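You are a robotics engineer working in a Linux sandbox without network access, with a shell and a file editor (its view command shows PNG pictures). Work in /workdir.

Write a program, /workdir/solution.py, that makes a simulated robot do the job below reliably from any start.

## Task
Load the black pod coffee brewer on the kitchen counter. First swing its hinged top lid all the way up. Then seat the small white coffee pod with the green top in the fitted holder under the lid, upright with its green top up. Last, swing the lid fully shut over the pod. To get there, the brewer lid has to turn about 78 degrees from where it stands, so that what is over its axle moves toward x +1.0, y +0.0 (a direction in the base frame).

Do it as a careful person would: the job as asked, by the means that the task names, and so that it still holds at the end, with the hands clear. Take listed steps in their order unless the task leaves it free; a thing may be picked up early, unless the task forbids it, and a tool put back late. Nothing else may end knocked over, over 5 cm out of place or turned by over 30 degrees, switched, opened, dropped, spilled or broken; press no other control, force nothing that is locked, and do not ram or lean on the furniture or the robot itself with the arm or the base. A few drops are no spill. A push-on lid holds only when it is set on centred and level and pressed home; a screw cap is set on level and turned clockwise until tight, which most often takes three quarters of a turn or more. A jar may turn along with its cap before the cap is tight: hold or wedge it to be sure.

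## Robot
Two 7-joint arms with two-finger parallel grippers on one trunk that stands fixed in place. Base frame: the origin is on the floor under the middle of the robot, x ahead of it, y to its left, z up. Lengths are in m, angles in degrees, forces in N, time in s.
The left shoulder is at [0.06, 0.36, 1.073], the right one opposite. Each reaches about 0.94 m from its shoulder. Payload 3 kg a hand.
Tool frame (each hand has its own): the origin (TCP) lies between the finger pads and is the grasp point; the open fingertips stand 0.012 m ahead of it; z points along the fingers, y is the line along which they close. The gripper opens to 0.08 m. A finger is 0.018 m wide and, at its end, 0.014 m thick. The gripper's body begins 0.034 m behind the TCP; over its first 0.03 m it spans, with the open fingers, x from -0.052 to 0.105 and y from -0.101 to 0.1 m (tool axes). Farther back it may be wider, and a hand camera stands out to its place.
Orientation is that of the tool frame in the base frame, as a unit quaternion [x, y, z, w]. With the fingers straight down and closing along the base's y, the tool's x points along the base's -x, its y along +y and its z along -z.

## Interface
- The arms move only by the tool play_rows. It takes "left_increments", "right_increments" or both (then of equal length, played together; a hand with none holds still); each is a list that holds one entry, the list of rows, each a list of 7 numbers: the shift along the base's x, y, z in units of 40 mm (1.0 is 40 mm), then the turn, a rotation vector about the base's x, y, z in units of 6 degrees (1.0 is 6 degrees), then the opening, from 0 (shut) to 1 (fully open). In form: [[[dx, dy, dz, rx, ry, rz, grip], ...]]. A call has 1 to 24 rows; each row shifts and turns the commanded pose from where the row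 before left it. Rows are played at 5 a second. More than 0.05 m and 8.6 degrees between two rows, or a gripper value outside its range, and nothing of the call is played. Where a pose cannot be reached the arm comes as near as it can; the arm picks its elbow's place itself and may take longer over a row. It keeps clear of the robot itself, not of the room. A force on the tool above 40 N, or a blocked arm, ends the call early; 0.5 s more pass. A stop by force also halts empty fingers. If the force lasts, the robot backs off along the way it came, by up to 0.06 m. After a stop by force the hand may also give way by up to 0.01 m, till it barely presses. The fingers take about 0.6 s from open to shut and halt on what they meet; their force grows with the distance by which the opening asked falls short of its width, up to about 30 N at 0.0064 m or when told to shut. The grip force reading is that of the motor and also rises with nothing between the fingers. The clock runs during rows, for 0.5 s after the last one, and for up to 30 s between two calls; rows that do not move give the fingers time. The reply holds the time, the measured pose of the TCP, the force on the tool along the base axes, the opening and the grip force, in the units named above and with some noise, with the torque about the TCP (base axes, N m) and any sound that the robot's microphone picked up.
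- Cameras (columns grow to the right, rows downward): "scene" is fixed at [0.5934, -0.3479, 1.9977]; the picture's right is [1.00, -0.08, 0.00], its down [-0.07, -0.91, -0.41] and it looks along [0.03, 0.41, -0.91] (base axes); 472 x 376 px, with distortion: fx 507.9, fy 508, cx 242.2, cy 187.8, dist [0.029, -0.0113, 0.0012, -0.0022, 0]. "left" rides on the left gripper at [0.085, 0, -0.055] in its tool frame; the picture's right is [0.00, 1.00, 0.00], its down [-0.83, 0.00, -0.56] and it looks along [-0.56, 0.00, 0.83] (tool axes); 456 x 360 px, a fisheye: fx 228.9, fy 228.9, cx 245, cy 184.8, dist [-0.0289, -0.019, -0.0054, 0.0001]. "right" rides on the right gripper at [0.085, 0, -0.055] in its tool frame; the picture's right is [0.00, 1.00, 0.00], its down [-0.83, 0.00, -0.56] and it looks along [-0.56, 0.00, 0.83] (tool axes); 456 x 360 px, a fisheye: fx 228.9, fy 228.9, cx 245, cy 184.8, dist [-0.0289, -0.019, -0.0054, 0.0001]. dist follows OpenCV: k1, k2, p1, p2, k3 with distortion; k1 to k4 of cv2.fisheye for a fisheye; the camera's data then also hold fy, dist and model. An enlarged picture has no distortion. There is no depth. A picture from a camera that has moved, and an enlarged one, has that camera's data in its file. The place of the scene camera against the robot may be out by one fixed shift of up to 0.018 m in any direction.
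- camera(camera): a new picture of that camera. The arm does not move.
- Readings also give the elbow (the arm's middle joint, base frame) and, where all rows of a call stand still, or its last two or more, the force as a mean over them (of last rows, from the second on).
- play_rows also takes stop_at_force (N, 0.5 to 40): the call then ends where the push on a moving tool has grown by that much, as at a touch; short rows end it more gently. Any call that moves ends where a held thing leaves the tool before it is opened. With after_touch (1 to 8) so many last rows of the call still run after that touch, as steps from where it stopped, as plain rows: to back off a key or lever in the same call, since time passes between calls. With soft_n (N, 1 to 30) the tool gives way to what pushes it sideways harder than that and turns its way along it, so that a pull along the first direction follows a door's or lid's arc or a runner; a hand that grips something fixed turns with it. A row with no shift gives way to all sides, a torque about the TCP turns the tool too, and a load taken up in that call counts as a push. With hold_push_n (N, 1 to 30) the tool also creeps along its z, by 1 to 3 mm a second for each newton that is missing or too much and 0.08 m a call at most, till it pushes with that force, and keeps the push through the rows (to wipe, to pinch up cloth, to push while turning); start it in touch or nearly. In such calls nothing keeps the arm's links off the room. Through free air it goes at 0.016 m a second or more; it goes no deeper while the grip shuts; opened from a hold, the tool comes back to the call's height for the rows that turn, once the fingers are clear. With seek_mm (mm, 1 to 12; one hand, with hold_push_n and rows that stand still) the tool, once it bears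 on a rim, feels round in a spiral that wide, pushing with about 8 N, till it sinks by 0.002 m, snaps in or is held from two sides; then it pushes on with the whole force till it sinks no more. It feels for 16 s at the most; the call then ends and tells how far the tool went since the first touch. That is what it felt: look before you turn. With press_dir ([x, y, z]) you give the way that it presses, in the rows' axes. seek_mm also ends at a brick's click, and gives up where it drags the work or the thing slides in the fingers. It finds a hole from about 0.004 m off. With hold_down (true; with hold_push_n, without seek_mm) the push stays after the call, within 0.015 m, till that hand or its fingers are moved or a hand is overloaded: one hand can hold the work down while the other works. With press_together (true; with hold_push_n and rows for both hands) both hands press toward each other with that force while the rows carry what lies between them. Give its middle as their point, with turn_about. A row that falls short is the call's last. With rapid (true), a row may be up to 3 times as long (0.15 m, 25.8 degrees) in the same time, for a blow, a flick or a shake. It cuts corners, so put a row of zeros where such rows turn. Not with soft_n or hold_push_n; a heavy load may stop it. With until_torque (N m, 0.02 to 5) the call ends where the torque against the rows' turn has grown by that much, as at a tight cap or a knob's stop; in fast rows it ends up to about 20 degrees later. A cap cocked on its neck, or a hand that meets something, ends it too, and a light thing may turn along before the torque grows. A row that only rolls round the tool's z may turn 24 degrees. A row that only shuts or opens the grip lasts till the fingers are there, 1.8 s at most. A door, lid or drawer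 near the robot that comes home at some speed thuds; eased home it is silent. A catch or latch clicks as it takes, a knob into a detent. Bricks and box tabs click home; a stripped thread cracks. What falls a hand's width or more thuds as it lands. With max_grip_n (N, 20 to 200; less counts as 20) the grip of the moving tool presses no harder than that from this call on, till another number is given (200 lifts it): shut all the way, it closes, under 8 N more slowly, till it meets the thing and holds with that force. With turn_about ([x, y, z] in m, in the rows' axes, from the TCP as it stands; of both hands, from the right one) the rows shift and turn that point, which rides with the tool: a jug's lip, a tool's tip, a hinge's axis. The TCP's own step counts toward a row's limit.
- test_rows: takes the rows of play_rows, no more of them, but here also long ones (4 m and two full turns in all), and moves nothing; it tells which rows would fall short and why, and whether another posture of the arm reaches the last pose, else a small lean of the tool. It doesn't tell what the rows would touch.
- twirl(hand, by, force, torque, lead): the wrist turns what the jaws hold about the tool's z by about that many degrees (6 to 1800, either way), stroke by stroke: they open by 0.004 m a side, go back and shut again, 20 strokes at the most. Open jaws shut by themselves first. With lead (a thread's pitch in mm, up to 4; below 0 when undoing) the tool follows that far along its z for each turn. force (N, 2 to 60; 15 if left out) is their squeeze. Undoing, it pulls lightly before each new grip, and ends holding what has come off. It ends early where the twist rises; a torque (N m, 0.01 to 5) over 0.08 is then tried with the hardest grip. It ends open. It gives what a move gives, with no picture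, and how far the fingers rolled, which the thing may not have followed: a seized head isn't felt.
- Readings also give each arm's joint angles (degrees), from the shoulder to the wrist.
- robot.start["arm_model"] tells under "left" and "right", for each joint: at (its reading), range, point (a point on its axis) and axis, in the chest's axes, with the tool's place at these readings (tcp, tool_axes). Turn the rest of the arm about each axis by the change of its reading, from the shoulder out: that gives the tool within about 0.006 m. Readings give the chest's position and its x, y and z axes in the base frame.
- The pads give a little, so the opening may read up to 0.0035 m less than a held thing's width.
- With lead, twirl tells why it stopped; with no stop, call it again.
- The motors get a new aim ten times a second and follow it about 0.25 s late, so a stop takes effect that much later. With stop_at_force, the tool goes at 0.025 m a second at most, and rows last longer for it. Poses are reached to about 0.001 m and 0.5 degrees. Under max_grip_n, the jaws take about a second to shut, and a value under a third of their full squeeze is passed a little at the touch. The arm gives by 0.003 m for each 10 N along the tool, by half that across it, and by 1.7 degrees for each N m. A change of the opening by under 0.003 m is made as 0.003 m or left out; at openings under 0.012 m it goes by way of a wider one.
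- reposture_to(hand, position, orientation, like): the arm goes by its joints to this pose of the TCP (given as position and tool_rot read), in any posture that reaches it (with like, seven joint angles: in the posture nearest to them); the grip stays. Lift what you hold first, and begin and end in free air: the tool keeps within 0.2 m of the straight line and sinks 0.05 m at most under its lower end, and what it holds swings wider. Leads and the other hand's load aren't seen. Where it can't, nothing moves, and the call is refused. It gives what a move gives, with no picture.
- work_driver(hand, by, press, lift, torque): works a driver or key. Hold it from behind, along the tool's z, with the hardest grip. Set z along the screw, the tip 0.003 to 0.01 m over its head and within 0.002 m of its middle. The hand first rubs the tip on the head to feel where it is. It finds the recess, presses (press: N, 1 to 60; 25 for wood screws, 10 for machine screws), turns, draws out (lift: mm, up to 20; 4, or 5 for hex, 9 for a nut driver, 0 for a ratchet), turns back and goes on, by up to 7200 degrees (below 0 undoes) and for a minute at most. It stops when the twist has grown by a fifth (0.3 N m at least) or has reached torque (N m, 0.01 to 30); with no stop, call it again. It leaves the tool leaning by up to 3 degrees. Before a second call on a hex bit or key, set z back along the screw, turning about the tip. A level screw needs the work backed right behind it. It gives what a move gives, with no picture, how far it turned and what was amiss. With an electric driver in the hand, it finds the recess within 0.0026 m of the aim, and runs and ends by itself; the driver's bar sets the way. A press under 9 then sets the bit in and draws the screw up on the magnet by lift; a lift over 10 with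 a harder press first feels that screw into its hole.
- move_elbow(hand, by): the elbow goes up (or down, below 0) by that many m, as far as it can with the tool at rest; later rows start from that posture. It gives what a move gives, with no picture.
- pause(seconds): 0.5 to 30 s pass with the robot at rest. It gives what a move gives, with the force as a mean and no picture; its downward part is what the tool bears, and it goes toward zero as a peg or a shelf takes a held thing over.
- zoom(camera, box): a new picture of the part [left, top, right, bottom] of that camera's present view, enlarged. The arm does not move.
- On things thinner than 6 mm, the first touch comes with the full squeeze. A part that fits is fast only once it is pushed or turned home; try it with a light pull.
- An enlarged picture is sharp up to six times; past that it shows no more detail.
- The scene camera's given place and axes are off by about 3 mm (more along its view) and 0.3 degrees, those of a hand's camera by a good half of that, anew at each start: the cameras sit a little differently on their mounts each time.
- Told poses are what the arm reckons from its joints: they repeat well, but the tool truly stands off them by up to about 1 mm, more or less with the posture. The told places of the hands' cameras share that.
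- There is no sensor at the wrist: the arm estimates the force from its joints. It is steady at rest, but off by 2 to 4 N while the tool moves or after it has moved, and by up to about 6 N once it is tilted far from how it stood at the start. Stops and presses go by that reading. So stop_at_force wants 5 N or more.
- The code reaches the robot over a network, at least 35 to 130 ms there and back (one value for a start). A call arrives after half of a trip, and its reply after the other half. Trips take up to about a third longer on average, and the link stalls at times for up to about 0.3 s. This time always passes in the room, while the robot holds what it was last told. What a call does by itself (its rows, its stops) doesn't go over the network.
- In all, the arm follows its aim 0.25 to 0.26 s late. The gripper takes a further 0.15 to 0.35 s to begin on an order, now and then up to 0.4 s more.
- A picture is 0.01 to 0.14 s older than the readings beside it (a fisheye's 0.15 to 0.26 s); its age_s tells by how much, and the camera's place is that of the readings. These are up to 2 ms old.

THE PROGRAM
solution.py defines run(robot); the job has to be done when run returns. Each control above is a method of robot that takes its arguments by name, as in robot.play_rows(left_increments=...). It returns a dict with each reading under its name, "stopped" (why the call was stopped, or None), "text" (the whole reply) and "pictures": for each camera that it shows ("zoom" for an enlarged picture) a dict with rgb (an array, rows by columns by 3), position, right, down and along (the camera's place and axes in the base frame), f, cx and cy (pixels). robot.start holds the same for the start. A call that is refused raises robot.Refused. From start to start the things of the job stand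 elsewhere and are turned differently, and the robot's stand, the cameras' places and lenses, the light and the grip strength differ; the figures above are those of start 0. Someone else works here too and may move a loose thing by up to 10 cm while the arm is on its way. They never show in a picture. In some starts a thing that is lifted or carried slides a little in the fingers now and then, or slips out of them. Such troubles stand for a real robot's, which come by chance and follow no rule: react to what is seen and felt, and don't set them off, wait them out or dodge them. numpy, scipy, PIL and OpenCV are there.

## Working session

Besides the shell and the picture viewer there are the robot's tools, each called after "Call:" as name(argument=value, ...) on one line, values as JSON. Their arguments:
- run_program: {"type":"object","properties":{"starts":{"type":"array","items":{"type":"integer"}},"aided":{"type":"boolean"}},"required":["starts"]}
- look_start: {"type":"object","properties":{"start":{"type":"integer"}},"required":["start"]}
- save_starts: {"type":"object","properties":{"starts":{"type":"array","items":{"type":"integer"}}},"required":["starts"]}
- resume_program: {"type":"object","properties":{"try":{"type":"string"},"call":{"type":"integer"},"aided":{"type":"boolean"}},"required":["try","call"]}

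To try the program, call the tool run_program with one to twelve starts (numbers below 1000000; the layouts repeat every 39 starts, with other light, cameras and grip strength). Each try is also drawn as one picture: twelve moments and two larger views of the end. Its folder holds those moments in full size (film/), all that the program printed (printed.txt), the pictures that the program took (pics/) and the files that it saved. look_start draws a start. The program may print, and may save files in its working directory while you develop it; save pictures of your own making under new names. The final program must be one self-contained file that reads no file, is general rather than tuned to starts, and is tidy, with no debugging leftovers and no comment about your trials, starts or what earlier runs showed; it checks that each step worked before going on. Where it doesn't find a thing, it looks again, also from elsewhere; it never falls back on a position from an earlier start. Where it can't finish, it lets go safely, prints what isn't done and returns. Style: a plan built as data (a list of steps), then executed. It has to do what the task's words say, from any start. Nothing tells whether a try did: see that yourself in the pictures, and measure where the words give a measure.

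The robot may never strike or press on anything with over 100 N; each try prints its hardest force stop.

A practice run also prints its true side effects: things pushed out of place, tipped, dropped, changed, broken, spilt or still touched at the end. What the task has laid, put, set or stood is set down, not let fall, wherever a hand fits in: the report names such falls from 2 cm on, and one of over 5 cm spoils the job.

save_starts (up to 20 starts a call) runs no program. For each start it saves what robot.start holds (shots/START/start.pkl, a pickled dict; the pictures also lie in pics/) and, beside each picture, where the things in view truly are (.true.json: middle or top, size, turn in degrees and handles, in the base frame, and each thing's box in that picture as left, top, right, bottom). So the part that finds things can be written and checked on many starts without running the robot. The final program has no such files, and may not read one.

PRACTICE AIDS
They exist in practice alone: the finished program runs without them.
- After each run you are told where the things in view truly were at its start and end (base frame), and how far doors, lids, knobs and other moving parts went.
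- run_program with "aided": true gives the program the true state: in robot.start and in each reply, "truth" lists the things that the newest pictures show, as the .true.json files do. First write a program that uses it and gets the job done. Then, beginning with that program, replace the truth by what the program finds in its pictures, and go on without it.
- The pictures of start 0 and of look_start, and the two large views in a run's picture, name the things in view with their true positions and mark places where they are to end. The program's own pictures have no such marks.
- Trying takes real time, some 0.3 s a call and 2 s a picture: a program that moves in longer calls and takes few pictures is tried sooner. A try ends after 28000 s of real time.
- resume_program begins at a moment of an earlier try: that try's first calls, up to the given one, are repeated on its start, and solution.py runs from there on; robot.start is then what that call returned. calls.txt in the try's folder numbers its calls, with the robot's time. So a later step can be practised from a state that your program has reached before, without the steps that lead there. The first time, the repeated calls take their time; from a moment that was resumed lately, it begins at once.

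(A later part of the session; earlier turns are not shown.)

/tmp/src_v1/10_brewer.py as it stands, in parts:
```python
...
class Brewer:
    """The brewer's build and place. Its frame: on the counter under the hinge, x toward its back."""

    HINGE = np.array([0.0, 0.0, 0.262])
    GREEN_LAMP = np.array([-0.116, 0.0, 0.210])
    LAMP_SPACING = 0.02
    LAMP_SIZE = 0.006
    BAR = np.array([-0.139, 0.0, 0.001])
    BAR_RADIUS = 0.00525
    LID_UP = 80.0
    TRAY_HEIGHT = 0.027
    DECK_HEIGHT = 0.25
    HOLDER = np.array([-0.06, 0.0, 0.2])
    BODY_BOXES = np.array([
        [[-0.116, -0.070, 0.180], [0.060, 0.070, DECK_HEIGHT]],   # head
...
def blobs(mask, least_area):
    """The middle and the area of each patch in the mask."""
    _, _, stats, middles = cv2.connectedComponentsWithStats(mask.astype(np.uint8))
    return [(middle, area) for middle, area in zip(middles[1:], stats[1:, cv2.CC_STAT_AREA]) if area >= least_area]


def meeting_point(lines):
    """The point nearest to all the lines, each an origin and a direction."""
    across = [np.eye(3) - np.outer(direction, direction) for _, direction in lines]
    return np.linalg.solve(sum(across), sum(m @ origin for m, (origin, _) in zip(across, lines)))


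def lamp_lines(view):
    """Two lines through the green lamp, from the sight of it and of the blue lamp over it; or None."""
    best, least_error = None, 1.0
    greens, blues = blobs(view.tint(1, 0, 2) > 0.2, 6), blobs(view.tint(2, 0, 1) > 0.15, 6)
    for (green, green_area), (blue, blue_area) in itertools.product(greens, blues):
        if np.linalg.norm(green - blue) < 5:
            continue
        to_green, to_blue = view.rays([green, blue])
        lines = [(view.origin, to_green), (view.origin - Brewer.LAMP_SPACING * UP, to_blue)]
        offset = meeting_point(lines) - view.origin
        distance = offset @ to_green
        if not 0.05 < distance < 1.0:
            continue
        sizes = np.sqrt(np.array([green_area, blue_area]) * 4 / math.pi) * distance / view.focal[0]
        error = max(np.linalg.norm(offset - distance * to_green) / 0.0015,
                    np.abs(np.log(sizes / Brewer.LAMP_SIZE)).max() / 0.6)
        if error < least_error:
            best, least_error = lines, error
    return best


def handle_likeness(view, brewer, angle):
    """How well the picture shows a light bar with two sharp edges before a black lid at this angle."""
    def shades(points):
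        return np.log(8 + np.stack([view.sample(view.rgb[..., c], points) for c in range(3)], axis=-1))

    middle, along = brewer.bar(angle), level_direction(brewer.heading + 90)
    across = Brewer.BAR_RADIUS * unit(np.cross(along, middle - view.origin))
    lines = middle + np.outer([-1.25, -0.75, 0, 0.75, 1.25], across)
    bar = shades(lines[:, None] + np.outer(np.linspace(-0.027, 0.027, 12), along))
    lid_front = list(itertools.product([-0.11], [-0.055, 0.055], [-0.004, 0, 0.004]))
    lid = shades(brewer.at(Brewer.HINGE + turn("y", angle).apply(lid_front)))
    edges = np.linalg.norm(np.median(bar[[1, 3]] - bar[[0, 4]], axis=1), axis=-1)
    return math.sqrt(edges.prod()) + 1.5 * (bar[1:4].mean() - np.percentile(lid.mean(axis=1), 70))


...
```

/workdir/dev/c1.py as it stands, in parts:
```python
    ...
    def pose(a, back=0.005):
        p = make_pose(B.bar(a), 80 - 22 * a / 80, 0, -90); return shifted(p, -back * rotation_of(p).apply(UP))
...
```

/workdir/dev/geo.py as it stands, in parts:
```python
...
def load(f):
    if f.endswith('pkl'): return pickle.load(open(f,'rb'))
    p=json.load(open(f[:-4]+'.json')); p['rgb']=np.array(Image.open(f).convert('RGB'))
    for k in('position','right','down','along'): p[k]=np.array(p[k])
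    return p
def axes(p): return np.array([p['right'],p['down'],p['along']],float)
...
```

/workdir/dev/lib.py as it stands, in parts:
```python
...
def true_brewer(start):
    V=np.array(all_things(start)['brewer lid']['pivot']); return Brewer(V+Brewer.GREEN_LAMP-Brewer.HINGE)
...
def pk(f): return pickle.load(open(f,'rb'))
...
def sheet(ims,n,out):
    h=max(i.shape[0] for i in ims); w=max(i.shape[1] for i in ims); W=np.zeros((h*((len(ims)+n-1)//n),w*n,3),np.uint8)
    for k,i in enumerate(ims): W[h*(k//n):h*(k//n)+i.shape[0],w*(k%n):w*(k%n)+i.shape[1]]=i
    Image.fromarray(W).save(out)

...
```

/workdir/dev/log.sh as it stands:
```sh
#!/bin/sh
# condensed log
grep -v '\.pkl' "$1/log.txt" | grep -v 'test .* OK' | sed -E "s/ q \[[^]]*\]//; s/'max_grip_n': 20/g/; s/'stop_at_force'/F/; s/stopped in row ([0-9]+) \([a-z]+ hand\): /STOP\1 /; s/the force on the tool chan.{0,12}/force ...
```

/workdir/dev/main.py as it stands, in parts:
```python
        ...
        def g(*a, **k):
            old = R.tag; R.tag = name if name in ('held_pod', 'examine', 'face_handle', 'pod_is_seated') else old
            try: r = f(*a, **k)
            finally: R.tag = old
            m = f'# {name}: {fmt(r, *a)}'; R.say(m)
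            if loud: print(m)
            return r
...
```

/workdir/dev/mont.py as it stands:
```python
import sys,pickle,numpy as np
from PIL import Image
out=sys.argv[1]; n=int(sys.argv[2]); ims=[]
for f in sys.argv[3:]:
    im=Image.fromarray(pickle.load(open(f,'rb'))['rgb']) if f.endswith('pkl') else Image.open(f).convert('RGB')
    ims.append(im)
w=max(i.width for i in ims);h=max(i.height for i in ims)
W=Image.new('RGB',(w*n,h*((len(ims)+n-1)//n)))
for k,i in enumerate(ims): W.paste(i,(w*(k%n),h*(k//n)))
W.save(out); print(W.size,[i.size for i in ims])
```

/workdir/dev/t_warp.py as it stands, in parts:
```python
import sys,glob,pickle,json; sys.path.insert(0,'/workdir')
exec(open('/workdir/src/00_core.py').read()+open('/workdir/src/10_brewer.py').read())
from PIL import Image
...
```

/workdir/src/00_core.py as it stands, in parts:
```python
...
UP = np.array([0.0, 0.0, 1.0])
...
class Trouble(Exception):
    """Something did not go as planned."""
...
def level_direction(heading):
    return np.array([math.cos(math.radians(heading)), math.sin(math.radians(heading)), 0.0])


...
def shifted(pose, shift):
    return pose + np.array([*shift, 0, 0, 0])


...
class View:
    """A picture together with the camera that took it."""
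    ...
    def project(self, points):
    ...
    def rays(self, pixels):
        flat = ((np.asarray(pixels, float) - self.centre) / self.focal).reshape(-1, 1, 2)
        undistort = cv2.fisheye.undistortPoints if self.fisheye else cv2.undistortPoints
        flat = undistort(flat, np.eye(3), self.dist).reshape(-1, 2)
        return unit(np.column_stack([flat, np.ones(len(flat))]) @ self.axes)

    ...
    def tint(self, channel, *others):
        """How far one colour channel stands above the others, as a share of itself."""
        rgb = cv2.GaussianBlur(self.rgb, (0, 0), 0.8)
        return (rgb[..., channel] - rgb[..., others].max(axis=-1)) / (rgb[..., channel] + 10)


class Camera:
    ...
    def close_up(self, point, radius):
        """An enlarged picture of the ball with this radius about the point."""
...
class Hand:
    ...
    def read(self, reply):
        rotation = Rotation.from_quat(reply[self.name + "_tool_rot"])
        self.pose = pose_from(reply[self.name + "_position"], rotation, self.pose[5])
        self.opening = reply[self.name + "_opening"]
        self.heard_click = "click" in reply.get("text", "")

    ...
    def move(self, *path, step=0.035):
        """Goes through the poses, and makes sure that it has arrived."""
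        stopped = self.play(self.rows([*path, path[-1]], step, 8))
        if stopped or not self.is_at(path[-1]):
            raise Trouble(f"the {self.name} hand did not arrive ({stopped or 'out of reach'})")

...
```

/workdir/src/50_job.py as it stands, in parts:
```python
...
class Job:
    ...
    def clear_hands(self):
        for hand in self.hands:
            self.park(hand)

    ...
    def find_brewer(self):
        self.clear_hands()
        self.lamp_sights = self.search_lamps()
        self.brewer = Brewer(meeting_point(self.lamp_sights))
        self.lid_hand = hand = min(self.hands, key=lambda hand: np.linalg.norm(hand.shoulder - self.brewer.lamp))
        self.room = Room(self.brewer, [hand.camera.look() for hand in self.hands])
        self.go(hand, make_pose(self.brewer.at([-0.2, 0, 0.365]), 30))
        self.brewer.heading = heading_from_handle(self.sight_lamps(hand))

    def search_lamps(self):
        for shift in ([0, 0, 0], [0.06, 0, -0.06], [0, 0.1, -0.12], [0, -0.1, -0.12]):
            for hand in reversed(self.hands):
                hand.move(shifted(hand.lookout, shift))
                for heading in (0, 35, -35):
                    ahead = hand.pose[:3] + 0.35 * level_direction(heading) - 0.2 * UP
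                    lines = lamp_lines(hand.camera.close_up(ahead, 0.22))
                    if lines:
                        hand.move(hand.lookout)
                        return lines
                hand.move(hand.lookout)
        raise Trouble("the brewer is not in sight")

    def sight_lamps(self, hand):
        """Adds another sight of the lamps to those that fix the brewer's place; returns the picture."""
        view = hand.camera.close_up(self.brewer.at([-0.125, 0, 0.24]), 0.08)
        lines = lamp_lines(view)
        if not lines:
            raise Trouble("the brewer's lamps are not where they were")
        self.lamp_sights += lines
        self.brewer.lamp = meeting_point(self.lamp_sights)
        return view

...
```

View /tmp/o.png

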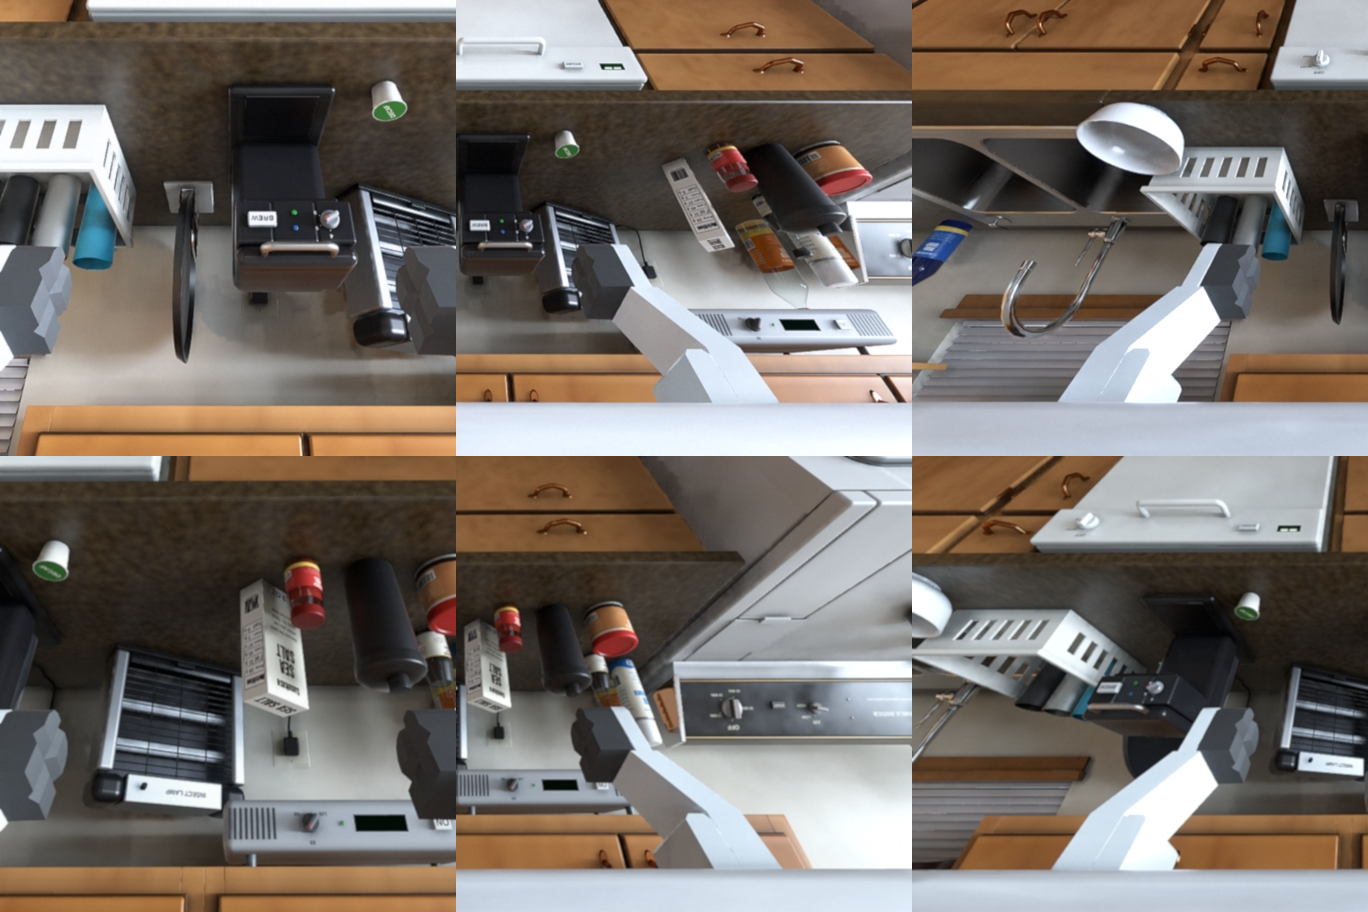

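```bash
cd /workdir && cat > /tmp/t5.py <<'E'
exec(open('/workdir/dev/lib.py').read())
ims=[]
for f,s in [('runs/014_start3/p004_right_zoom.pkl',3),('runs/014_start3/p014_right_zoom.pkl',3),('runs/014_start10/p004_right_zoom.pkl',10),('runs/014_start8/p004_right_zoom.pkl',8)]:
    v=View(pk(f)); B=true_brewer(s); g=v.project(B.lamp); x,y=g.astype(int)
    crop=lambda a: cv2.resize(a[y-20:y+40,x-30:x+30],None,fx=5,fy=5,interpolation=cv2.INTER_NEAREST)
    T=np.stack([0*v.tint(1,0,2),v.tint(1,0,2),v.tint(2,0,1)],-1)
    M=np.stack([0*v.tint(1,0,2),v.tint(1,0,2)>0.2,v.tint(2,0,1)>0.15],-1)
    ims+= [crop(v.rgb.astype(np.uint8)),crop((np.clip(T*2,0,1)*255).astype(np.uint8)),crop((M*255).astype(np.uint8))]
    print(v.rgb[y,x],v.rgb[y+16,x],v.rgb[y+8,x-12],[ (m.round(),a) for m,a in blobs(M[...,1],6) if np.linalg.norm(m-g)<30],[ (m.round(),a) for m,a in blobs(M[...,2],6) if np.linalg.norm(m-g)<30], (0.003*v.focal[0]/np.linalg.norm(B.lamp-v.origin))**2*math.pi)
sheet(ims,3,'/tmp/o.png')
E
python3 /tmp/t5.py
```

```text
[ 55. 121.  68.] [23. 32. 50.] [34. 36. 42.] [(array([294., 212.]), np.int32(43))] [(array([295., 227.]), np.int32(78))] 17.626094100121
[45. 94. 51.] [34. 32. 37.] [34. 34. 39.] [(array([306., 240.]), np.int32(65))] [(array([308., 259.]), np.int32(87))] 23.83779638660569
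[ 62. 122.  66.] [27. 26. 30.] [32. 31. 31.] [(array([352., 172.]), np.int32(64))] [(array([355., 190.]), np.int32(59))] 24.141556619539532
[ 73. 146.  84.] [43. 60. 82.] [31. 33. 35.] [(array([298., 194.]), np.int32(52))] [(array([300., 210.]), np.int32(53))] 21.36606534134154
```

View /tmp/o.png

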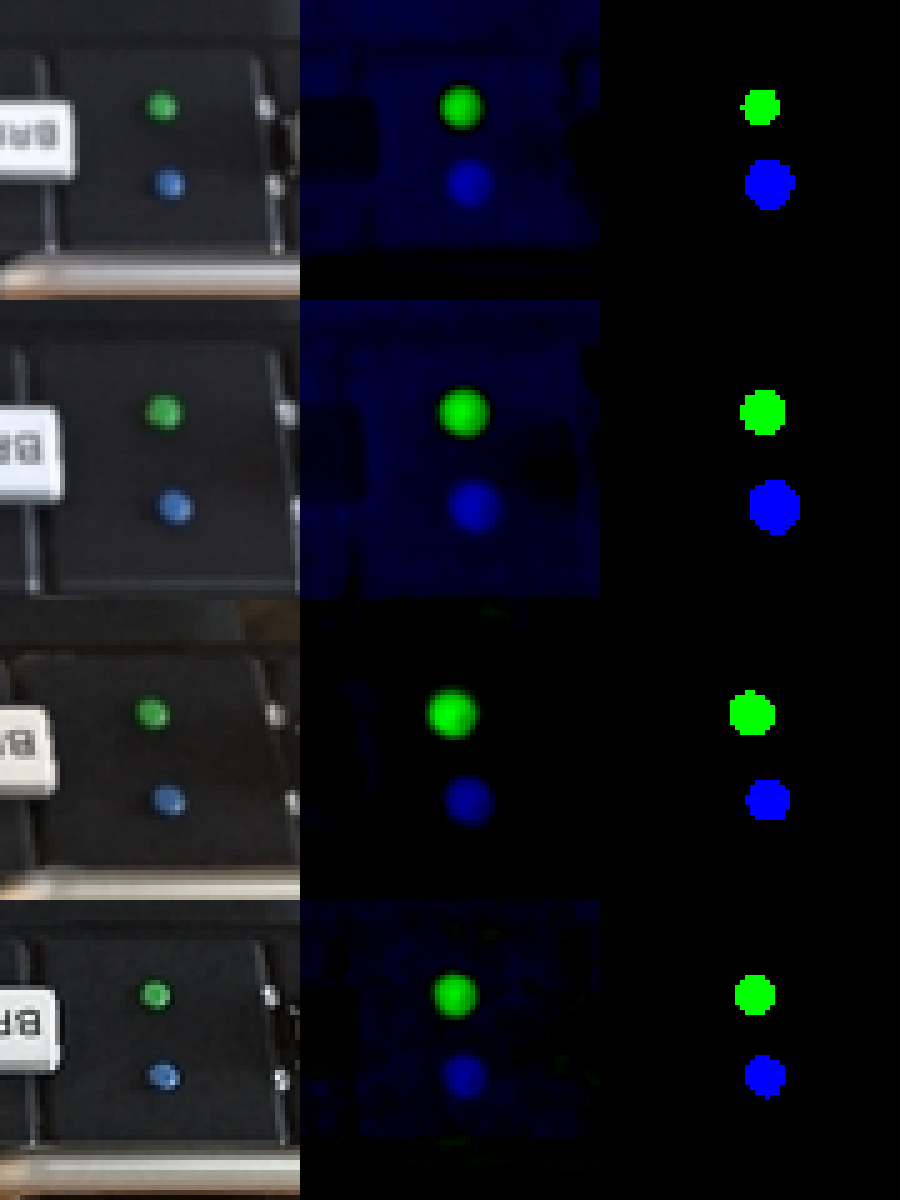

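```bash
cd /workdir && cat > /tmp/t6.py <<'E'
exec(open('/workdir/dev/lib.py').read())
def cast(rgb):
    px=rgb.reshape(-1,3).astype(float)[::7]; px=px[(px.min(1)>70)&(px.max(1)<250)]
    sh=np.log(px/px[:,1:2]); c=np.zeros(3)
    for r in(0.25,0.15,0.1,0.1): c=np.median(sh[np.linalg.norm(sh-c,axis=1)<r],axis=0)
    return c[[0,2]]
A=[]
for s in range(39):
    S=pk(f'/workdir/shots/{s}/start.pkl'); A.append([cast(S['pictures'][c]['rgb']) for c in('left','right','scene')])
A=np.array(A); print(A.mean(0),A.std(0),A.min(0),A.max(0)); print(A[3],A[10],A[8])
for s in (3,10,8):
    print(s,[np.round(cast(pk(f)['rgb']),2).tolist() for f in sorted(glob.glob(f'runs/014_start{s}/*right_camera*.pkl'))][:6], [np.round(cast(pk(f)['rgb']),2).tolist() for f in sorted(glob.glob(f'runs/014_start{s}/*right_zoom*.pkl'))][:5])
E
python3 /tmp/t6.py
```

```text
[[-0.025 -0.004]
 [-0.004 -0.014]
 [ 0.037 -0.059]] [[0.029 0.031]
 [0.03  0.029]
 [0.057 0.057]] [[-0.082 -0.062]
 [-0.09  -0.065]
 [-0.048 -0.192]] [[0.028 0.075]
 [0.038 0.064]
 [0.179 0.006]]
[[-0.051  0.044]
 [-0.044  0.064]
 [ 0.029 -0.02 ]] [[-0.048  0.03 ]
 [-0.019 -0.014]
 [ 0.179 -0.181]] [[-0.022 -0.017]
 [-0.047  0.005]
 [ 0.006 -0.01 ]]
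3 [] [[0.03, -0.03], [-0.03, 0.03], [-0.03, 0.05], [0.03, -0.03], [-0.04, 0.05]]
10 [[0.01, -0.04], [0.08, -0.13], [0.11, -0.14], [0.01, -0.04], [0.01, -0.04], [0.11, -0.14]] [[0.06, -0.13], [0.02, -0.04], [0.05, -0.11], [0.03, -0.03], [0.03, -0.03]]
8 [[-0.04, -0.01], [0.04, -0.1], [0.07, -0.1], [-0.04, -0.01], [0.07, -0.11], [0.04, -0.1]] [[0.03, -0.1], [-0.01, -0.03], [0.02, -0.09], [-0.03, -0.02], [-0.03, -0.01]]
```

```bash
cd /workdir && python3 - <<'E'
p='src/10_brewer.py'; s=open(p).read()
s=s.replace('''def lamp_lines(view):''','''def coloured_spots(view, channel, *others):
    """The patches in which one colour channel stands out from the surroundings, cut at half their strength."""
    rgb = cv2.GaussianBlur(view.rgb, (0, 0), 0.8)
    excess = rgb[..., channel] - rgb[..., others].max(axis=-1)
    excess -= cv2.medianBlur(np.clip(excess + 128, 0, 255).astype(np.uint8), 51) - 128.0
    peak = cv2.dilate(excess, np.ones((9, 9)))
    return blobs((excess > peak / 2) & (peak > 10) & (view.tint(channel, *others) > 0.08), 5)


def lamp_lines(view):''')
s=s.replace("greens, blues = blobs(view.tint(1, 0, 2) > 0.2, 6), blobs(view.tint(2, 0, 1) > 0.15, 6)","greens, blues = coloured_spots(view, 1, 0, 2), coloured_spots(view, 2, 0, 1)")
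open(p,'w').write(s)
E
cat > dev/t_lamp.py <<'E'
exec(open('/workdir/dev/lib.py').read())
from multiprocessing import Pool
def one(f):
    s=int(f.split('_start')[1].split('/')[0]); p=pk(f); v=View(p); B=true_brewer(s)
    if p.get('truth',{}).get('lid'): B.lamp=np.array(p['truth']['lid']['pivot'])+Brewer.GREEN_LAMP-Brewer.HINGE
    g=v.project(B.lamp); b=v.project(B.lamp+0.02*UP); d=np.linalg.norm(B.lamp-v.origin); size=0.006*v.focal[0]/d
    inside=all(((q>5)&(q<np.array(v.rgb.shape[1::-1])-5)).all() for q in(g,b)) and (B.lamp-v.origin)@v.axes[2]>0
    L=lamp_lines(v); err=None
    if L: err=np.linalg.norm(np.cross(B.lamp-L[0][0],L[0][1]))
    sz=[[round(math.sqrt(a*4/math.pi)/size,2) for m,a in coloured_spots(v,*c) if np.linalg.norm(m-q)<size+4] for c,q in(((1,0,2),g),((2,0,1),b))] if inside else None
    return f,inside,err,size,d,sz
F=sorted(sum([glob.glob(f'/workdir/runs/{a}_start*/*.pkl') for a in sys.argv[1:]],[]))
with Pool(8) as P: R=P.map(one,F)
print(len(R),'inside',sum(r[1] for r in R),'found',sum(r[2] is not None for r in R))
for f,inside,err,size,d,sz in R:
    if err is not None and err>0.006: print('FALSE',f[14:],round(err,3),inside)
    elif inside and err is None and size>3.2 and 'examine' not in f: print('MISS',f[14:],round(size,1),round(d,2),sz)
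S=np.array([[r[3],r[5][0][0],r[5][1][0]] for r in R if r[1] and len(r[5][0])==1==len(r[5][1])])
for lo,hi in((0,3),(3,4),(4,6),(6,10),(10,50)):
    k=S[(S[:,0]>=lo)&(S[:,0]<hi)]
    if len(k): print(lo,hi,len(k),np.percentile(k[:,1:],[0,5,50,95,100],axis=0).T.tolist())
E
nproc; python3 dev/t_lamp.py 012 013 014 | cut -c1-200 | head -70
```

```text
2
515 inside 360 found 233
MISS 012_start0/p005_scene_camera_lookout.pkl 3.3 0.91 [[], [np.float64(1.22)]]
MISS 013_start0/p017_right_camera_face_handle.pkl 6.5 0.21 [[np.float64(0.8)], []]
MISS 013_start0/p031_right_camera_face_handle.pkl 5.2 0.26 [[np.float64(0.57)], []]
MISS 013_start16/p024_right_camera_face_handle.pkl 5.2 0.26 [[np.float64(0.84)], []]
MISS 013_start16/p058_right_camera_face_handle.pkl 5.2 0.26 [[np.float64(0.81)], []]
MISS 013_start9/p024_right_camera_face_handle.pkl 5.2 0.26 [[np.float64(0.84)], []]
MISS 013_start9/p145_right_camera_face_handle.pkl 5.2 0.26 [[np.float64(0.53)], []]
MISS 014_start10/p024_right_camera_face_handle.pkl 5.2 0.27 [[np.float64(0.73)], []]
MISS 014_start10/p105_right_camera_face_handle.pkl 5.1 0.27 [[np.float64(0.88)], []]
MISS 014_start13/p024_right_camera_face_handle.pkl 5.2 0.27 [[], []]
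MISS 014_start13/p058_right_camera_face_handle.pkl 5.2 0.27 [[np.float64(0.62)], []]
MISS 014_start13/p070_right_camera_face_handle.pkl 6.4 0.21 [[np.float64(0.85)], []]
MISS 014_start17/p024_right_camera_face_handle.pkl 5.2 0.26 [[np.float64(0.75)], []]
MISS 014_start17/p086_right_camera_face_handle.pkl 5.2 0.26 [[np.float64(0.71)], []]
MISS 014_start22/p024_right_camera_face_handle.pkl 5.2 0.27 [[np.float64(0.58)], []]
MISS 014_start22/p168_right_camera_face_handle.pkl 5.1 0.27 [[], []]
MISS 014_start25/p024_right_camera_face_handle.pkl 5.2 0.27 [[np.float64(0.84)], []]
MISS 014_start25/p082_right_camera_face_handle.pkl 5.2 0.27 [[np.float64(0.69)], []]
MISS 014_start26/p024_right_camera_face_handle.pkl 5.2 0.27 [[np.float64(0.79)], []]
MISS 014_start26/p102_right_camera_face_handle.pkl 5.2 0.27 [[np.float64(0.82)], []]
FALSE 014_start3/p025_right_zoom.pkl 0.194 False
MISS 014_start31/p024_right_camera_face_handle.pkl 5.2 0.26 [[np.float64(0.61)], []]
MISS 014_start31/p084_right_camera_face_handle.pkl 5.2 0.26 [[], []]
MISS 014_start35/p024_right_camera_face_handle.pkl 5.2 0.27 [[np.float64(0.49)], []]
MISS 014_start35/p130_right_camera_face_handle.pkl 5.2 0.26 [[np.float64(0.57)], []]
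MISS 014_start38/p024_right_camera_face_handle.pkl 5.1 0.27 [[np.float64(0.9)], []]
MISS 014_start38/p060_right_camera_face_handle.pkl 5.1 0.27 [[np.float64(0.85)], []]
MISS 014_start7/p034_right_camera_face_handle.pkl 5.2 0.26 [[np.float64(0.61)], []]
MISS 014_start7/p093_right_camera_face_handle.pkl 5.2 0.26 [[np.float64(0.84)], []]
MISS 014_start8/p024_right_camera_face_handle.pkl 5.2 0.26 [[np.float64(0.75)], []]
MISS 014_start8/p058_right_camera_face_handle.pkl 5.2 0.26 [[np.float64(0.81)], []]
0 3 109 [[1.16, 1.422, 1.72, 2.6859999999999995, 3.14], [0.86, 1.494, 1.88, 3.0439999999999987, 3.56]]
3 4 13 [[1.27, 1.288, 1.42, 1.514, 1.55], [1.26, 1.29, 1.42, 1.6479999999999997, 1.75]]
4 6 36 [[0.89, 0.94, 1.09, 1.22, 1.23], [0.75, 0.97, 1.1349999999999998, 1.29, 1.3]]
6 10 32 [[0.78, 0.8055000000000001, 0.88, 0.9849999999999999, 1.27], [0.85, 0.8555, 0.91, 1.0664999999999998, 1.33]]
10 50 82 [[0.87, 0.9, 0.97, 1.17, 1.24], [0.87, 0.8805, 1.025, 1.24, 1.34]]
```

```bash
cd /workdir && python3 - <<'E'
p='src/10_brewer.py'; s=open(p).read()
a=s.index('def lamp_lines(view):'); b=s.index('def handle_likeness')
s=s[:a]+'''def lamp_lines(view):
    """Two lines through the green lamp, from the sight of it and of the blue lamp over it; or None."""
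    best, least_error = None, 1.0
    spots = itertools.product(coloured_spots(view, 1, 0, 2), coloured_spots(view, 2, 0, 1))
    for (green, green_area), (blue, blue_area) in spots:
        shades = [view.rgb[round(row), round(column)].max() for column, row in (green, blue, (green + blue) / 2)]
        if np.linalg.norm(green - blue) < 5 or shades[2] > 0.8 * min(shades[:2]):
            continue
        to_green, to_blue = view.rays([green, blue])
        lines = [(view.origin, to_green), (view.origin - Brewer.LAMP_SPACING * UP, to_blue)]
        offset = meeting_point(lines) - view.origin
        distance = offset @ to_green
        if not 0.05 < distance < 1.0:
            continue
        widths = np.sqrt(np.array([green_area, blue_area]) * 4 / math.pi)
        blurred_width = math.hypot(Brewer.LAMP_SIZE * view.focal[0] / distance, 3)
        error = max(np.linalg.norm(offset - distance * to_green) / 0.0015,
                    np.abs(np.log(widths / blurred_width)).max() / 0.6)
        if error < least_error:
            best, least_error = lines, error
    return best


'''+s[b:]
s=s.replace("LAMP_SIZE = 0.006","LAMP_SIZE = 0.0055")
open(p,'w').write(s)
p='src/50_job.py'; s=open(p).read()
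a=s.index('    def search_lamps(self):'); b=s.index('    def sight_lamps')
s=s[:a]+'''    def search_lamps(self):
        """Lines through the lamp, from the first place where a closer look bears out the first sight."""
        for shift in ([0, 0, 0], [0.06, 0, -0.06], [0, 0.1, -0.12], [0, -0.1, -0.12]):
            for hand in reversed(self.hands):
                self.clear_hands()
                if any(shift):
                    hand.move(shifted(hand.lookout, shift))
                for heading in (0, 35, -35):
                    ahead = hand.pose[:3] + 0.35 * level_direction(heading) - 0.2 * UP
                    glimpse = lamp_lines(hand.camera.close_up(ahead, 0.22))
                    lines = glimpse and lamp_lines(hand.camera.close_up(meeting_point(glimpse), 0.08))
                    if lines:
                        return lines
        raise Trouble("the brewer is not in sight")

'''+s[b:]
s=s.replace('''        self.clear_hands()
        self.lamp_sights = self.search_lamps()
''','''        self.lamp_sights = self.search_lamps()
        self.clear_hands()
''')
open(p,'w').write(s)
E
python3 dev/t_lamp.py 012 013 014 | grep -v face_handle | cut -c1-200 | head -20; sh dev/log.sh runs/014_start35 | grep -n -B3 -A3 'F: 8' | cut -c1-250 | sed -n '8,24p'
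```

```text
515 inside 360 found 300
MISS 012_start0/p005_scene_camera_lookout.pkl 3.3 0.91 [[], [np.float64(1.22)]]
FALSE 012_start2/p007_left_zoom_far.pkl 0.006 True
FALSE 012_start20/p003_left_camera_lookout.pkl 0.007 True
FALSE 014_start10/p006_left_camera.pkl 0.006 True
FALSE 014_start10/p027_left_camera.pkl 0.006 True
FALSE 014_start10/p063_left_camera.pkl 0.006 True
FALSE 014_start26/p006_left_camera.pkl 0.006 True
0 3 109 [[1.16, 1.422, 1.72, 2.6859999999999995, 3.14], [0.86, 1.494, 1.88, 3.0439999999999987, 3.56]]
3 4 13 [[1.27, 1.288, 1.42, 1.514, 1.55], [1.26, 1.29, 1.42, 1.6479999999999997, 1.75]]
4 6 36 [[0.89, 0.94, 1.09, 1.22, 1.23], [0.75, 0.97, 1.1349999999999998, 1.29, 1.3]]
6 10 32 [[0.78, 0.8055000000000001, 0.88, 0.9849999999999999, 1.27], [0.85, 0.8555, 0.91, 1.0664999999999998, 1.33]]
10 50 82 [[0.87, 0.9, 0.97, 1.17, 1.24], [0.87, 0.8805, 1.025, 1.24, 1.34]]
--
38-59 t 85.9 l 17 {} [0.7883 0.2597 0.9937] F [-0.8 -0.9 -1.0] op 0.0799  lid (79.1 [0.845 -0.17 1.172]) pod ([0.794 0.259 0.925] 90 -139.0)
39-# examine: l 0.91 pitch 90 h 311 at [0.793 0.259 0.925] err [-1.4  0.2  0.4] tilt 90 yaw -139.0
40-61 t 87.4 l 2 {} [0.7908 0.2615 0.9946] F [-1.2 -2.1 -0.6] op 0.0797  lid (79.1 [0.845 -0.17 1.172]) pod ([0.794 0.259 0.925] 90 -139.0)
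41:62 t 90.7 l 7 {F: 8} [0.792 0.261 0.9391] F [1.6 -1.3 0.3] op 0.0799 STOP7 force(79.1 [0.845 -0.17 1.172]) pod ([0.794 0.259 0.925] 90 -139.0)
42-63 t 92.7 l 3 {g} [0.7907 0.2616 0.939] F [2.1 -1.5 1.5] op 0.0799  lid (79.1 [0.845 -0.17 1.172]) pod ([0.794 0.259 0.925] 90 -139.0)
43-64 t 95.2 l 6 {F: 15} [0.7793 0.2736 0.9849] F [1.4 -0.5 -1.3] op 0.0799  lid (79.1 [0.845 -0.17 1.172]) pod ([0.794 0.259 0.925] 90 -139.0)
44-66 t 99.6 l 17 {} [0.3795 0.3001 1.3304] F [0.7 -1.7 -0.9] op 0.0799  lid (79.1 [0.845 -0.17 1.172]) pod ([0.794 0.259 0.925] 90 -139.0)
--
50-79 t 113.1 l 17 {} [0.789 0.2604 0.9925] F [0.7 -0.7 -1.0] op 0.0799  lid (79.1 [0.845 -0.17 1.172]) pod ([0.794 0.259 0.925] 90 -139.0)
51-# examine: l 0.91 pitch 90 h 311 at [0.793 0.259 0.925] err [-0.8  0.   0.4] tilt 90 yaw -139.0
52-81 t 114.6 l 2 {} [0.7911 0.2609 0.9937] F [0.9 -0.8 -0.7] op 0.0799  lid (79.1 [0.845 -0.17 1.172]) pod ([0.794 0.259 0.925] 90 -139.0)
53:82 t 117.6 l 7 {F: 8} [0.7914 0.2615 0.937] F [1.1 -2.1 5.2] op 0.0799  lid (79.1 [0.845 -0.17 1.172]) pod ([0.794 0.259 0.925] 90 -139.0)
54-83 t 120.9 l 3 {g} [0.7916 0.2612 0.9343] F [1.9 -2.0 3.0] op 0.0301  lid (79.1 [0.845 -0.17 1.172]) pod ([0.794 0.259 0.925] 90 -139.0)
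55-84 t 122.1 l 3 {g} [0.7916 0.2612 0.9343] F [1.3 -1.9 3.0] op 0.0301  lid (79.1 [0.845 -0.17 1.172]) pod ([0.794 0.259 0.925] 90 -139.0)
56-85 t 123.7 l 5 {} [0.7911 0.2615 0.9931] F [0.5 -1.4 -0.4] op 0.0301  lid (79.1 [0.845 -0.17 1.172]) pod ([0.793 0.259 0.984] 91 -139.0)
--
```

```bash
cd /workdir && ls runs/014_start35/film runs/014_start35/pics | head -60 | tr '\n' ' '; grep -n '^6[12] \|^8[12] ' runs/014_start35/log.txt | cut -c1-330; python3 dev/mont.py /tmp/o.png 3 runs/014_start35/p05[0-9]*camera.pkl runs/014_start35/p060*.pkl
```

```text
runs/014_start35/film: 00_0s.png 01_18s.png 02_29s.png 03_49s.png 04_68s.png 05_81s.png 06_100s.png 07_113s.png 08_134s.png 09_164s.png 10_186s.png 11_221s.png  runs/014_start35/pics: 000_left.json 000_left.png 000_right.json 000_right.png 000_scene.json 000_scene.png 005_zoom.json 005_zoom.png 007_left.json 007_left.png 008_right.json 008_right.png 011_zoom.json 011_zoom.png 015_zoom.json 015_zoom.png 016_right.json 016_right.png 030_right.json 030_right.png 033_left.json 033_left.png 034_right.json 034_right.png 035_zoom.json 035_zoom.png 042_zoom.json 042_zoom.png 061_zoom.json 061_zoom.png 062_zoom.json 062_zoom.png 065_left.json 065_left.png 066_right.json 066_right.png 067_zoom.json 067_zoom.png 074_zoom.json 074_zoom.png 085_zoom.json 085_zoom.png 086_zoom.json 086_zoom.png 090_left.json 70:61 t 87.4 left 2 {} [0.7908, 0.2615, 0.9946] F [-1.2, -2.1, -0.6] op 0.0797 q [-8, 31, 16, 92, 7, 43, -48]  [] lid (79.1, [0.845, -0.17, 1.172]) pod ([0.794, 0.259, 0.925], 90, -139.0)
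71:62 t 90.7 left 7 {'stop_at_force': 8} [0.792, 0.261, 0.9391] F [1.6, -1.3, 0.3] op 0.0799 q [-8, 36, 16, 93, 7, 38, -49] stopped in row 7 (left hand): the force on the tool changed  [] lid (79.1, [0.845, -0.17, 1.172]) pod ([0.794, 0.259, 0.925], 90, -139.0)
94:81 t 114.6 left 2 {} [0.7911, 0.2609, 0.9937] F [0.9, -0.8, -0.7] op 0.0799 q [-9, 32, 17, 92, 7, 44, -48]  [] lid (79.1, [0.845, -0.17, 1.172]) pod ([0.794, 0.259, 0.925], 90, -139.0)
95:82 t 117.6 left 7 {'stop_at_force': 8} [0.7914, 0.2615, 0.937] F [1.1, -2.1, 5.2] op 0.0799 q [-8, 36, 16, 94, 6, 37, -49]  [] lid (79.1, [0.845, -0.17, 1.172]) pod ([0.794, 0.259, 0.925], 90, -139.0)
(1368, 456) [(456, 360), (456, 360), (456, 456)]
```

View /tmp/o.png

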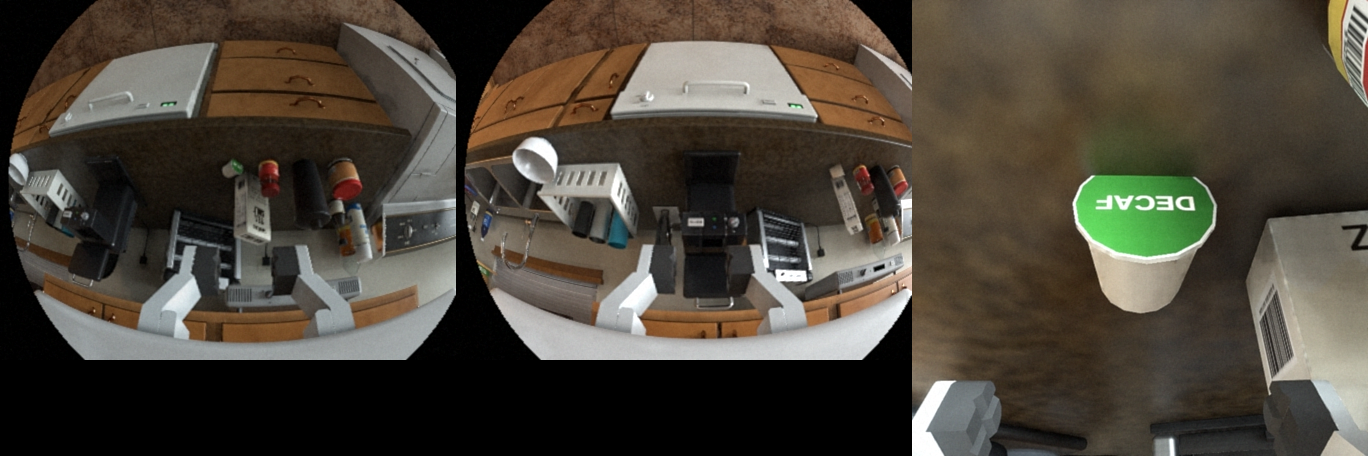

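```bash
cd /workdir && for d in runs/013_* runs/014_*; do sh dev/log.sh $d | grep -A1 'plan_transfer\|F: 8' | grep 'plan_transfer\|F: 8' | sed -E 's/lid.*//; s/place.*//; s/# plan_transfer//' | tr '\n' ' ' | sed "s/ : /\n${d#runs/} /g" ; echo; done | grep 'F: 8' | cut -c1-150; python3 - <<'E'
import json,glob
for f in glob.glob('/workdir/shots/35/pics/*.true.json'):
    print([t['name'] for t in json.load(open(f))['things']])
E
```

```text
: 1.2 r SEAT pick t40 h40 tw-40  43 t 57.2 r 6 {F: 8} [0.7194 0.1185 0.9564] F [0.3 -0.2 -0.1] op 0.08   
: 1.1 r SEAT pick t35 h56 tw-56  36 t 50.2 r 7 {F: 8} [0.6842 0.1036 0.9569] F [2.1 1.6 0.5] op 0.0796   
: 4.0 l spot pick t20 h57 tw-57  36 t 54.6 l 7 {F: 8} [0.8302 0.2763 0.9578] F [-0.3 0.1 3.4] op 0.08  
013_start9 3.2 l spot pick t5 h-25 tw25  62 t 94.1 l 7 {F: 8} [0.7961 0.2261 0.9334] F [-1.2 0.5 2.5] op 0.08  
013_start9 3.2 l spot pick t5 h-25 tw25  86 t 131.7 l 6 {F: 8} [0.7957 0.2277 0.9339] F [-1.3 2.3 1.2] op 0.08  
013_start9 0.7 r SEAT pick t50 h30 tw-210  122 t 183.8 r 7 {F: 8} [0.73 0.109 0.9353] F [-0.7 1.1 0.2] op 0.08   
014_start10 1.6 l SEAT pick t35 h-74 tw74  46 t 58.6 l 7 {F: 8} [0.7888 0.0772 0.9578] F [1.6 -0.8 0.2] op 0.08  
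014_start10 1.0 l SEAT pick t40 h-18 tw18  81 t 99.3 l 6 {F: 8} [0.6788 -0.0293 1.2084] F [1.1 -1.2 0.2] op 0.08   
: 2.7 r SEAT pick t40 h-42 tw42  36 t 54.5 r 7 {F: 8} [0.7835 0.0339 0.9584] F [1.5 -0.4 1.3] op 0.08   
: 3.8 l spot pick t30 h-60 tw60  36 t 51.0 l 7 {F: 8} [0.8127 0.0456 0.9578] F [1.1 -1.2 1.1] op 0.0801  
014_start17 1.0 r SEAT pick t40 h50 tw-50  64 t 90.0 r 7 {F: 8} [0.7042 0.1203 0.9576] F [1.9 -1.9 0.1] op 0.0801   
: 6.5 l spot pick t40 h61 tw-61  36 t 54.8 l 7 {F: 8} [0.8683 0.2107 0.9576] F [1.1 -0.6 -0.6] op 0.0799  
014_start22 4.1 l spot pick t20 h40 tw-40  67 t 97.7 l 7 {F: 8} [0.8154 0.0542 0.9333] F [-0.5 -0.2 0.7] op 0.0799  
014_start22 4.3 l spot pick t20 h-50 tw230  93 t 135.7 l 6 {F: 8} [0.7781 -0.0006 0.9337] F [-1.2 -0.6 1.3] op 0.0799  
014_start22 0.9 r SEAT pick t50 h15 tw-195  119 t 182.0 r 6 {F: 8} [0.6808 0.1259 0.936] F [0.6 -0.1 -0.1] op 0.0799  
014_start22 1.3 r SEAT pick t50 h49 tw-229  145 t 226.3 r 7 {F: 8} [0.6905 0.0701 0.936] F [-1.0 0.3 0.6] op 0.0799   
: 3.5 l spot pick t20 h32 tw-32  36 t 53.9 l 7 {F: 8} [0.76 0.2793 0.9588] F [-0.4 1.7 -1.0] op 0.08  
014_start25 0.9 r SEAT pick t35 h46 tw-46  60 t 91.6 r 7 {F: 8} [0.705 0.1271 0.9587] F [-0.5 -0.3 0.1] op 0.08   
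: 6.2 l spot pick t40 h31 tw149  37 t 58.6 l 7 {F: 8} [0.8724 0.278 0.9574] F [0.0 -0.4 0.3] op 0.08  
014_start26 1.0 r SEAT pick t35 h59 tw-59  80 t 123.7 r 7 {F: 8} [0.669 0.1764 0.9566] F [1.8 -1.4 0.8] op 0.08   
: 4.6 l spot pick t50 h12 tw168  37 t 58.2 l 7 {F: 8} [0.8259 0.2684 0.9569] F [0.4 0.2 -1.6] op 0.0802  
014_start31 1.1 r SEAT pick t40 h61 tw-61  62 t 100.6 r 7 {F: 8} [0.7595 0.1287 0.9571] F [-2.2 -1.1 0.8] op 0.0802   
: 6.0 l spot pick t30 h53 tw-53  36 t 53.5 l 6 {F: 8} [0.8756 0.2307 0.9569] F [0.9 -1.0 -1.9] op 0.0799  
014_start35 4.1 l spot pick t20 h-48 tw48  62 t 90.7 l 7 {F: 8} [0.792 0.261 0.9391] F [1.6 -1.3 0.3] op 0.0799 STOP7 force(79.1 [0.845 -0.17 1.172]) 
014_start35 3.9 l spot pick t20 h-48 tw48  82 t 117.6 l 7 {F: 8} [0.7914 0.2615 0.937] F [1.1 -2.1 5.2] op 0.0799  
014_start35 0.7 r SEAT pick t50 h30 tw-210  107 t 160.7 r 7 {F: 8} [0.7453 0.1781 0.9359] F [0.0 1.2 2.2] op 0.0797   
: 3.4 l SEAT pick t40 h24 tw-24  36 t 53.2 l 6 {F: 8} [0.7787 0.39 0.9584] F [-0.2 1.0 -1.1] op 0.0801   
: 1.3 l SEAT pick t40 h-21 tw21  46 t 58.9 l 7 {F: 8} [0.8747 0.1826 0.9571] F [-0.7 -0.1 1.2] op 0.08  
014_start7 2.2 l SEAT pick t40 h-28 tw28  69 t 91.0 l 7 {F: 8} [0.9192 0.1131 0.9577] F [-0.2 0.0 0.3] op 0.0796   
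: 1.2 r SEAT pick t35 h-11 tw11  36 t 53.3 r 7 {F: 8} [0.6662 0.0309 0.9573] F [4.0 0.3 -0.4] op 0.08   
['brewer lid', 'decaf coffee pod', 'brew button', 'cup size dial']
['brewer lid', 'decaf coffee pod', 'brew button', 'cup size dial']
['brewer lid', 'decaf coffee pod', 'brew button', 'cup size dial']
```

```bash
cd /workdir && python3 dev/mont.py /tmp/o.png 2 runs/014_start35/film/05_81s.png runs/014_start35/film/07_113s.png; cat runs/014_start35/calls.txt | sed -n '70,80p' | cut -c1-250
```

```text
(1280, 400) [(640, 400), (640, 400)]
70 103.2 s zoom
71 103.4 s test_rows
72 106.4 s play_rows
73 106.5 s camera
74 106.6 s camera
75 106.7 s zoom
76 108.6 s test_rows
77 108.8 s test_rows
78 109.0 s test_rows
79 113.1 s play_rows
80 113.2 s zoom
```

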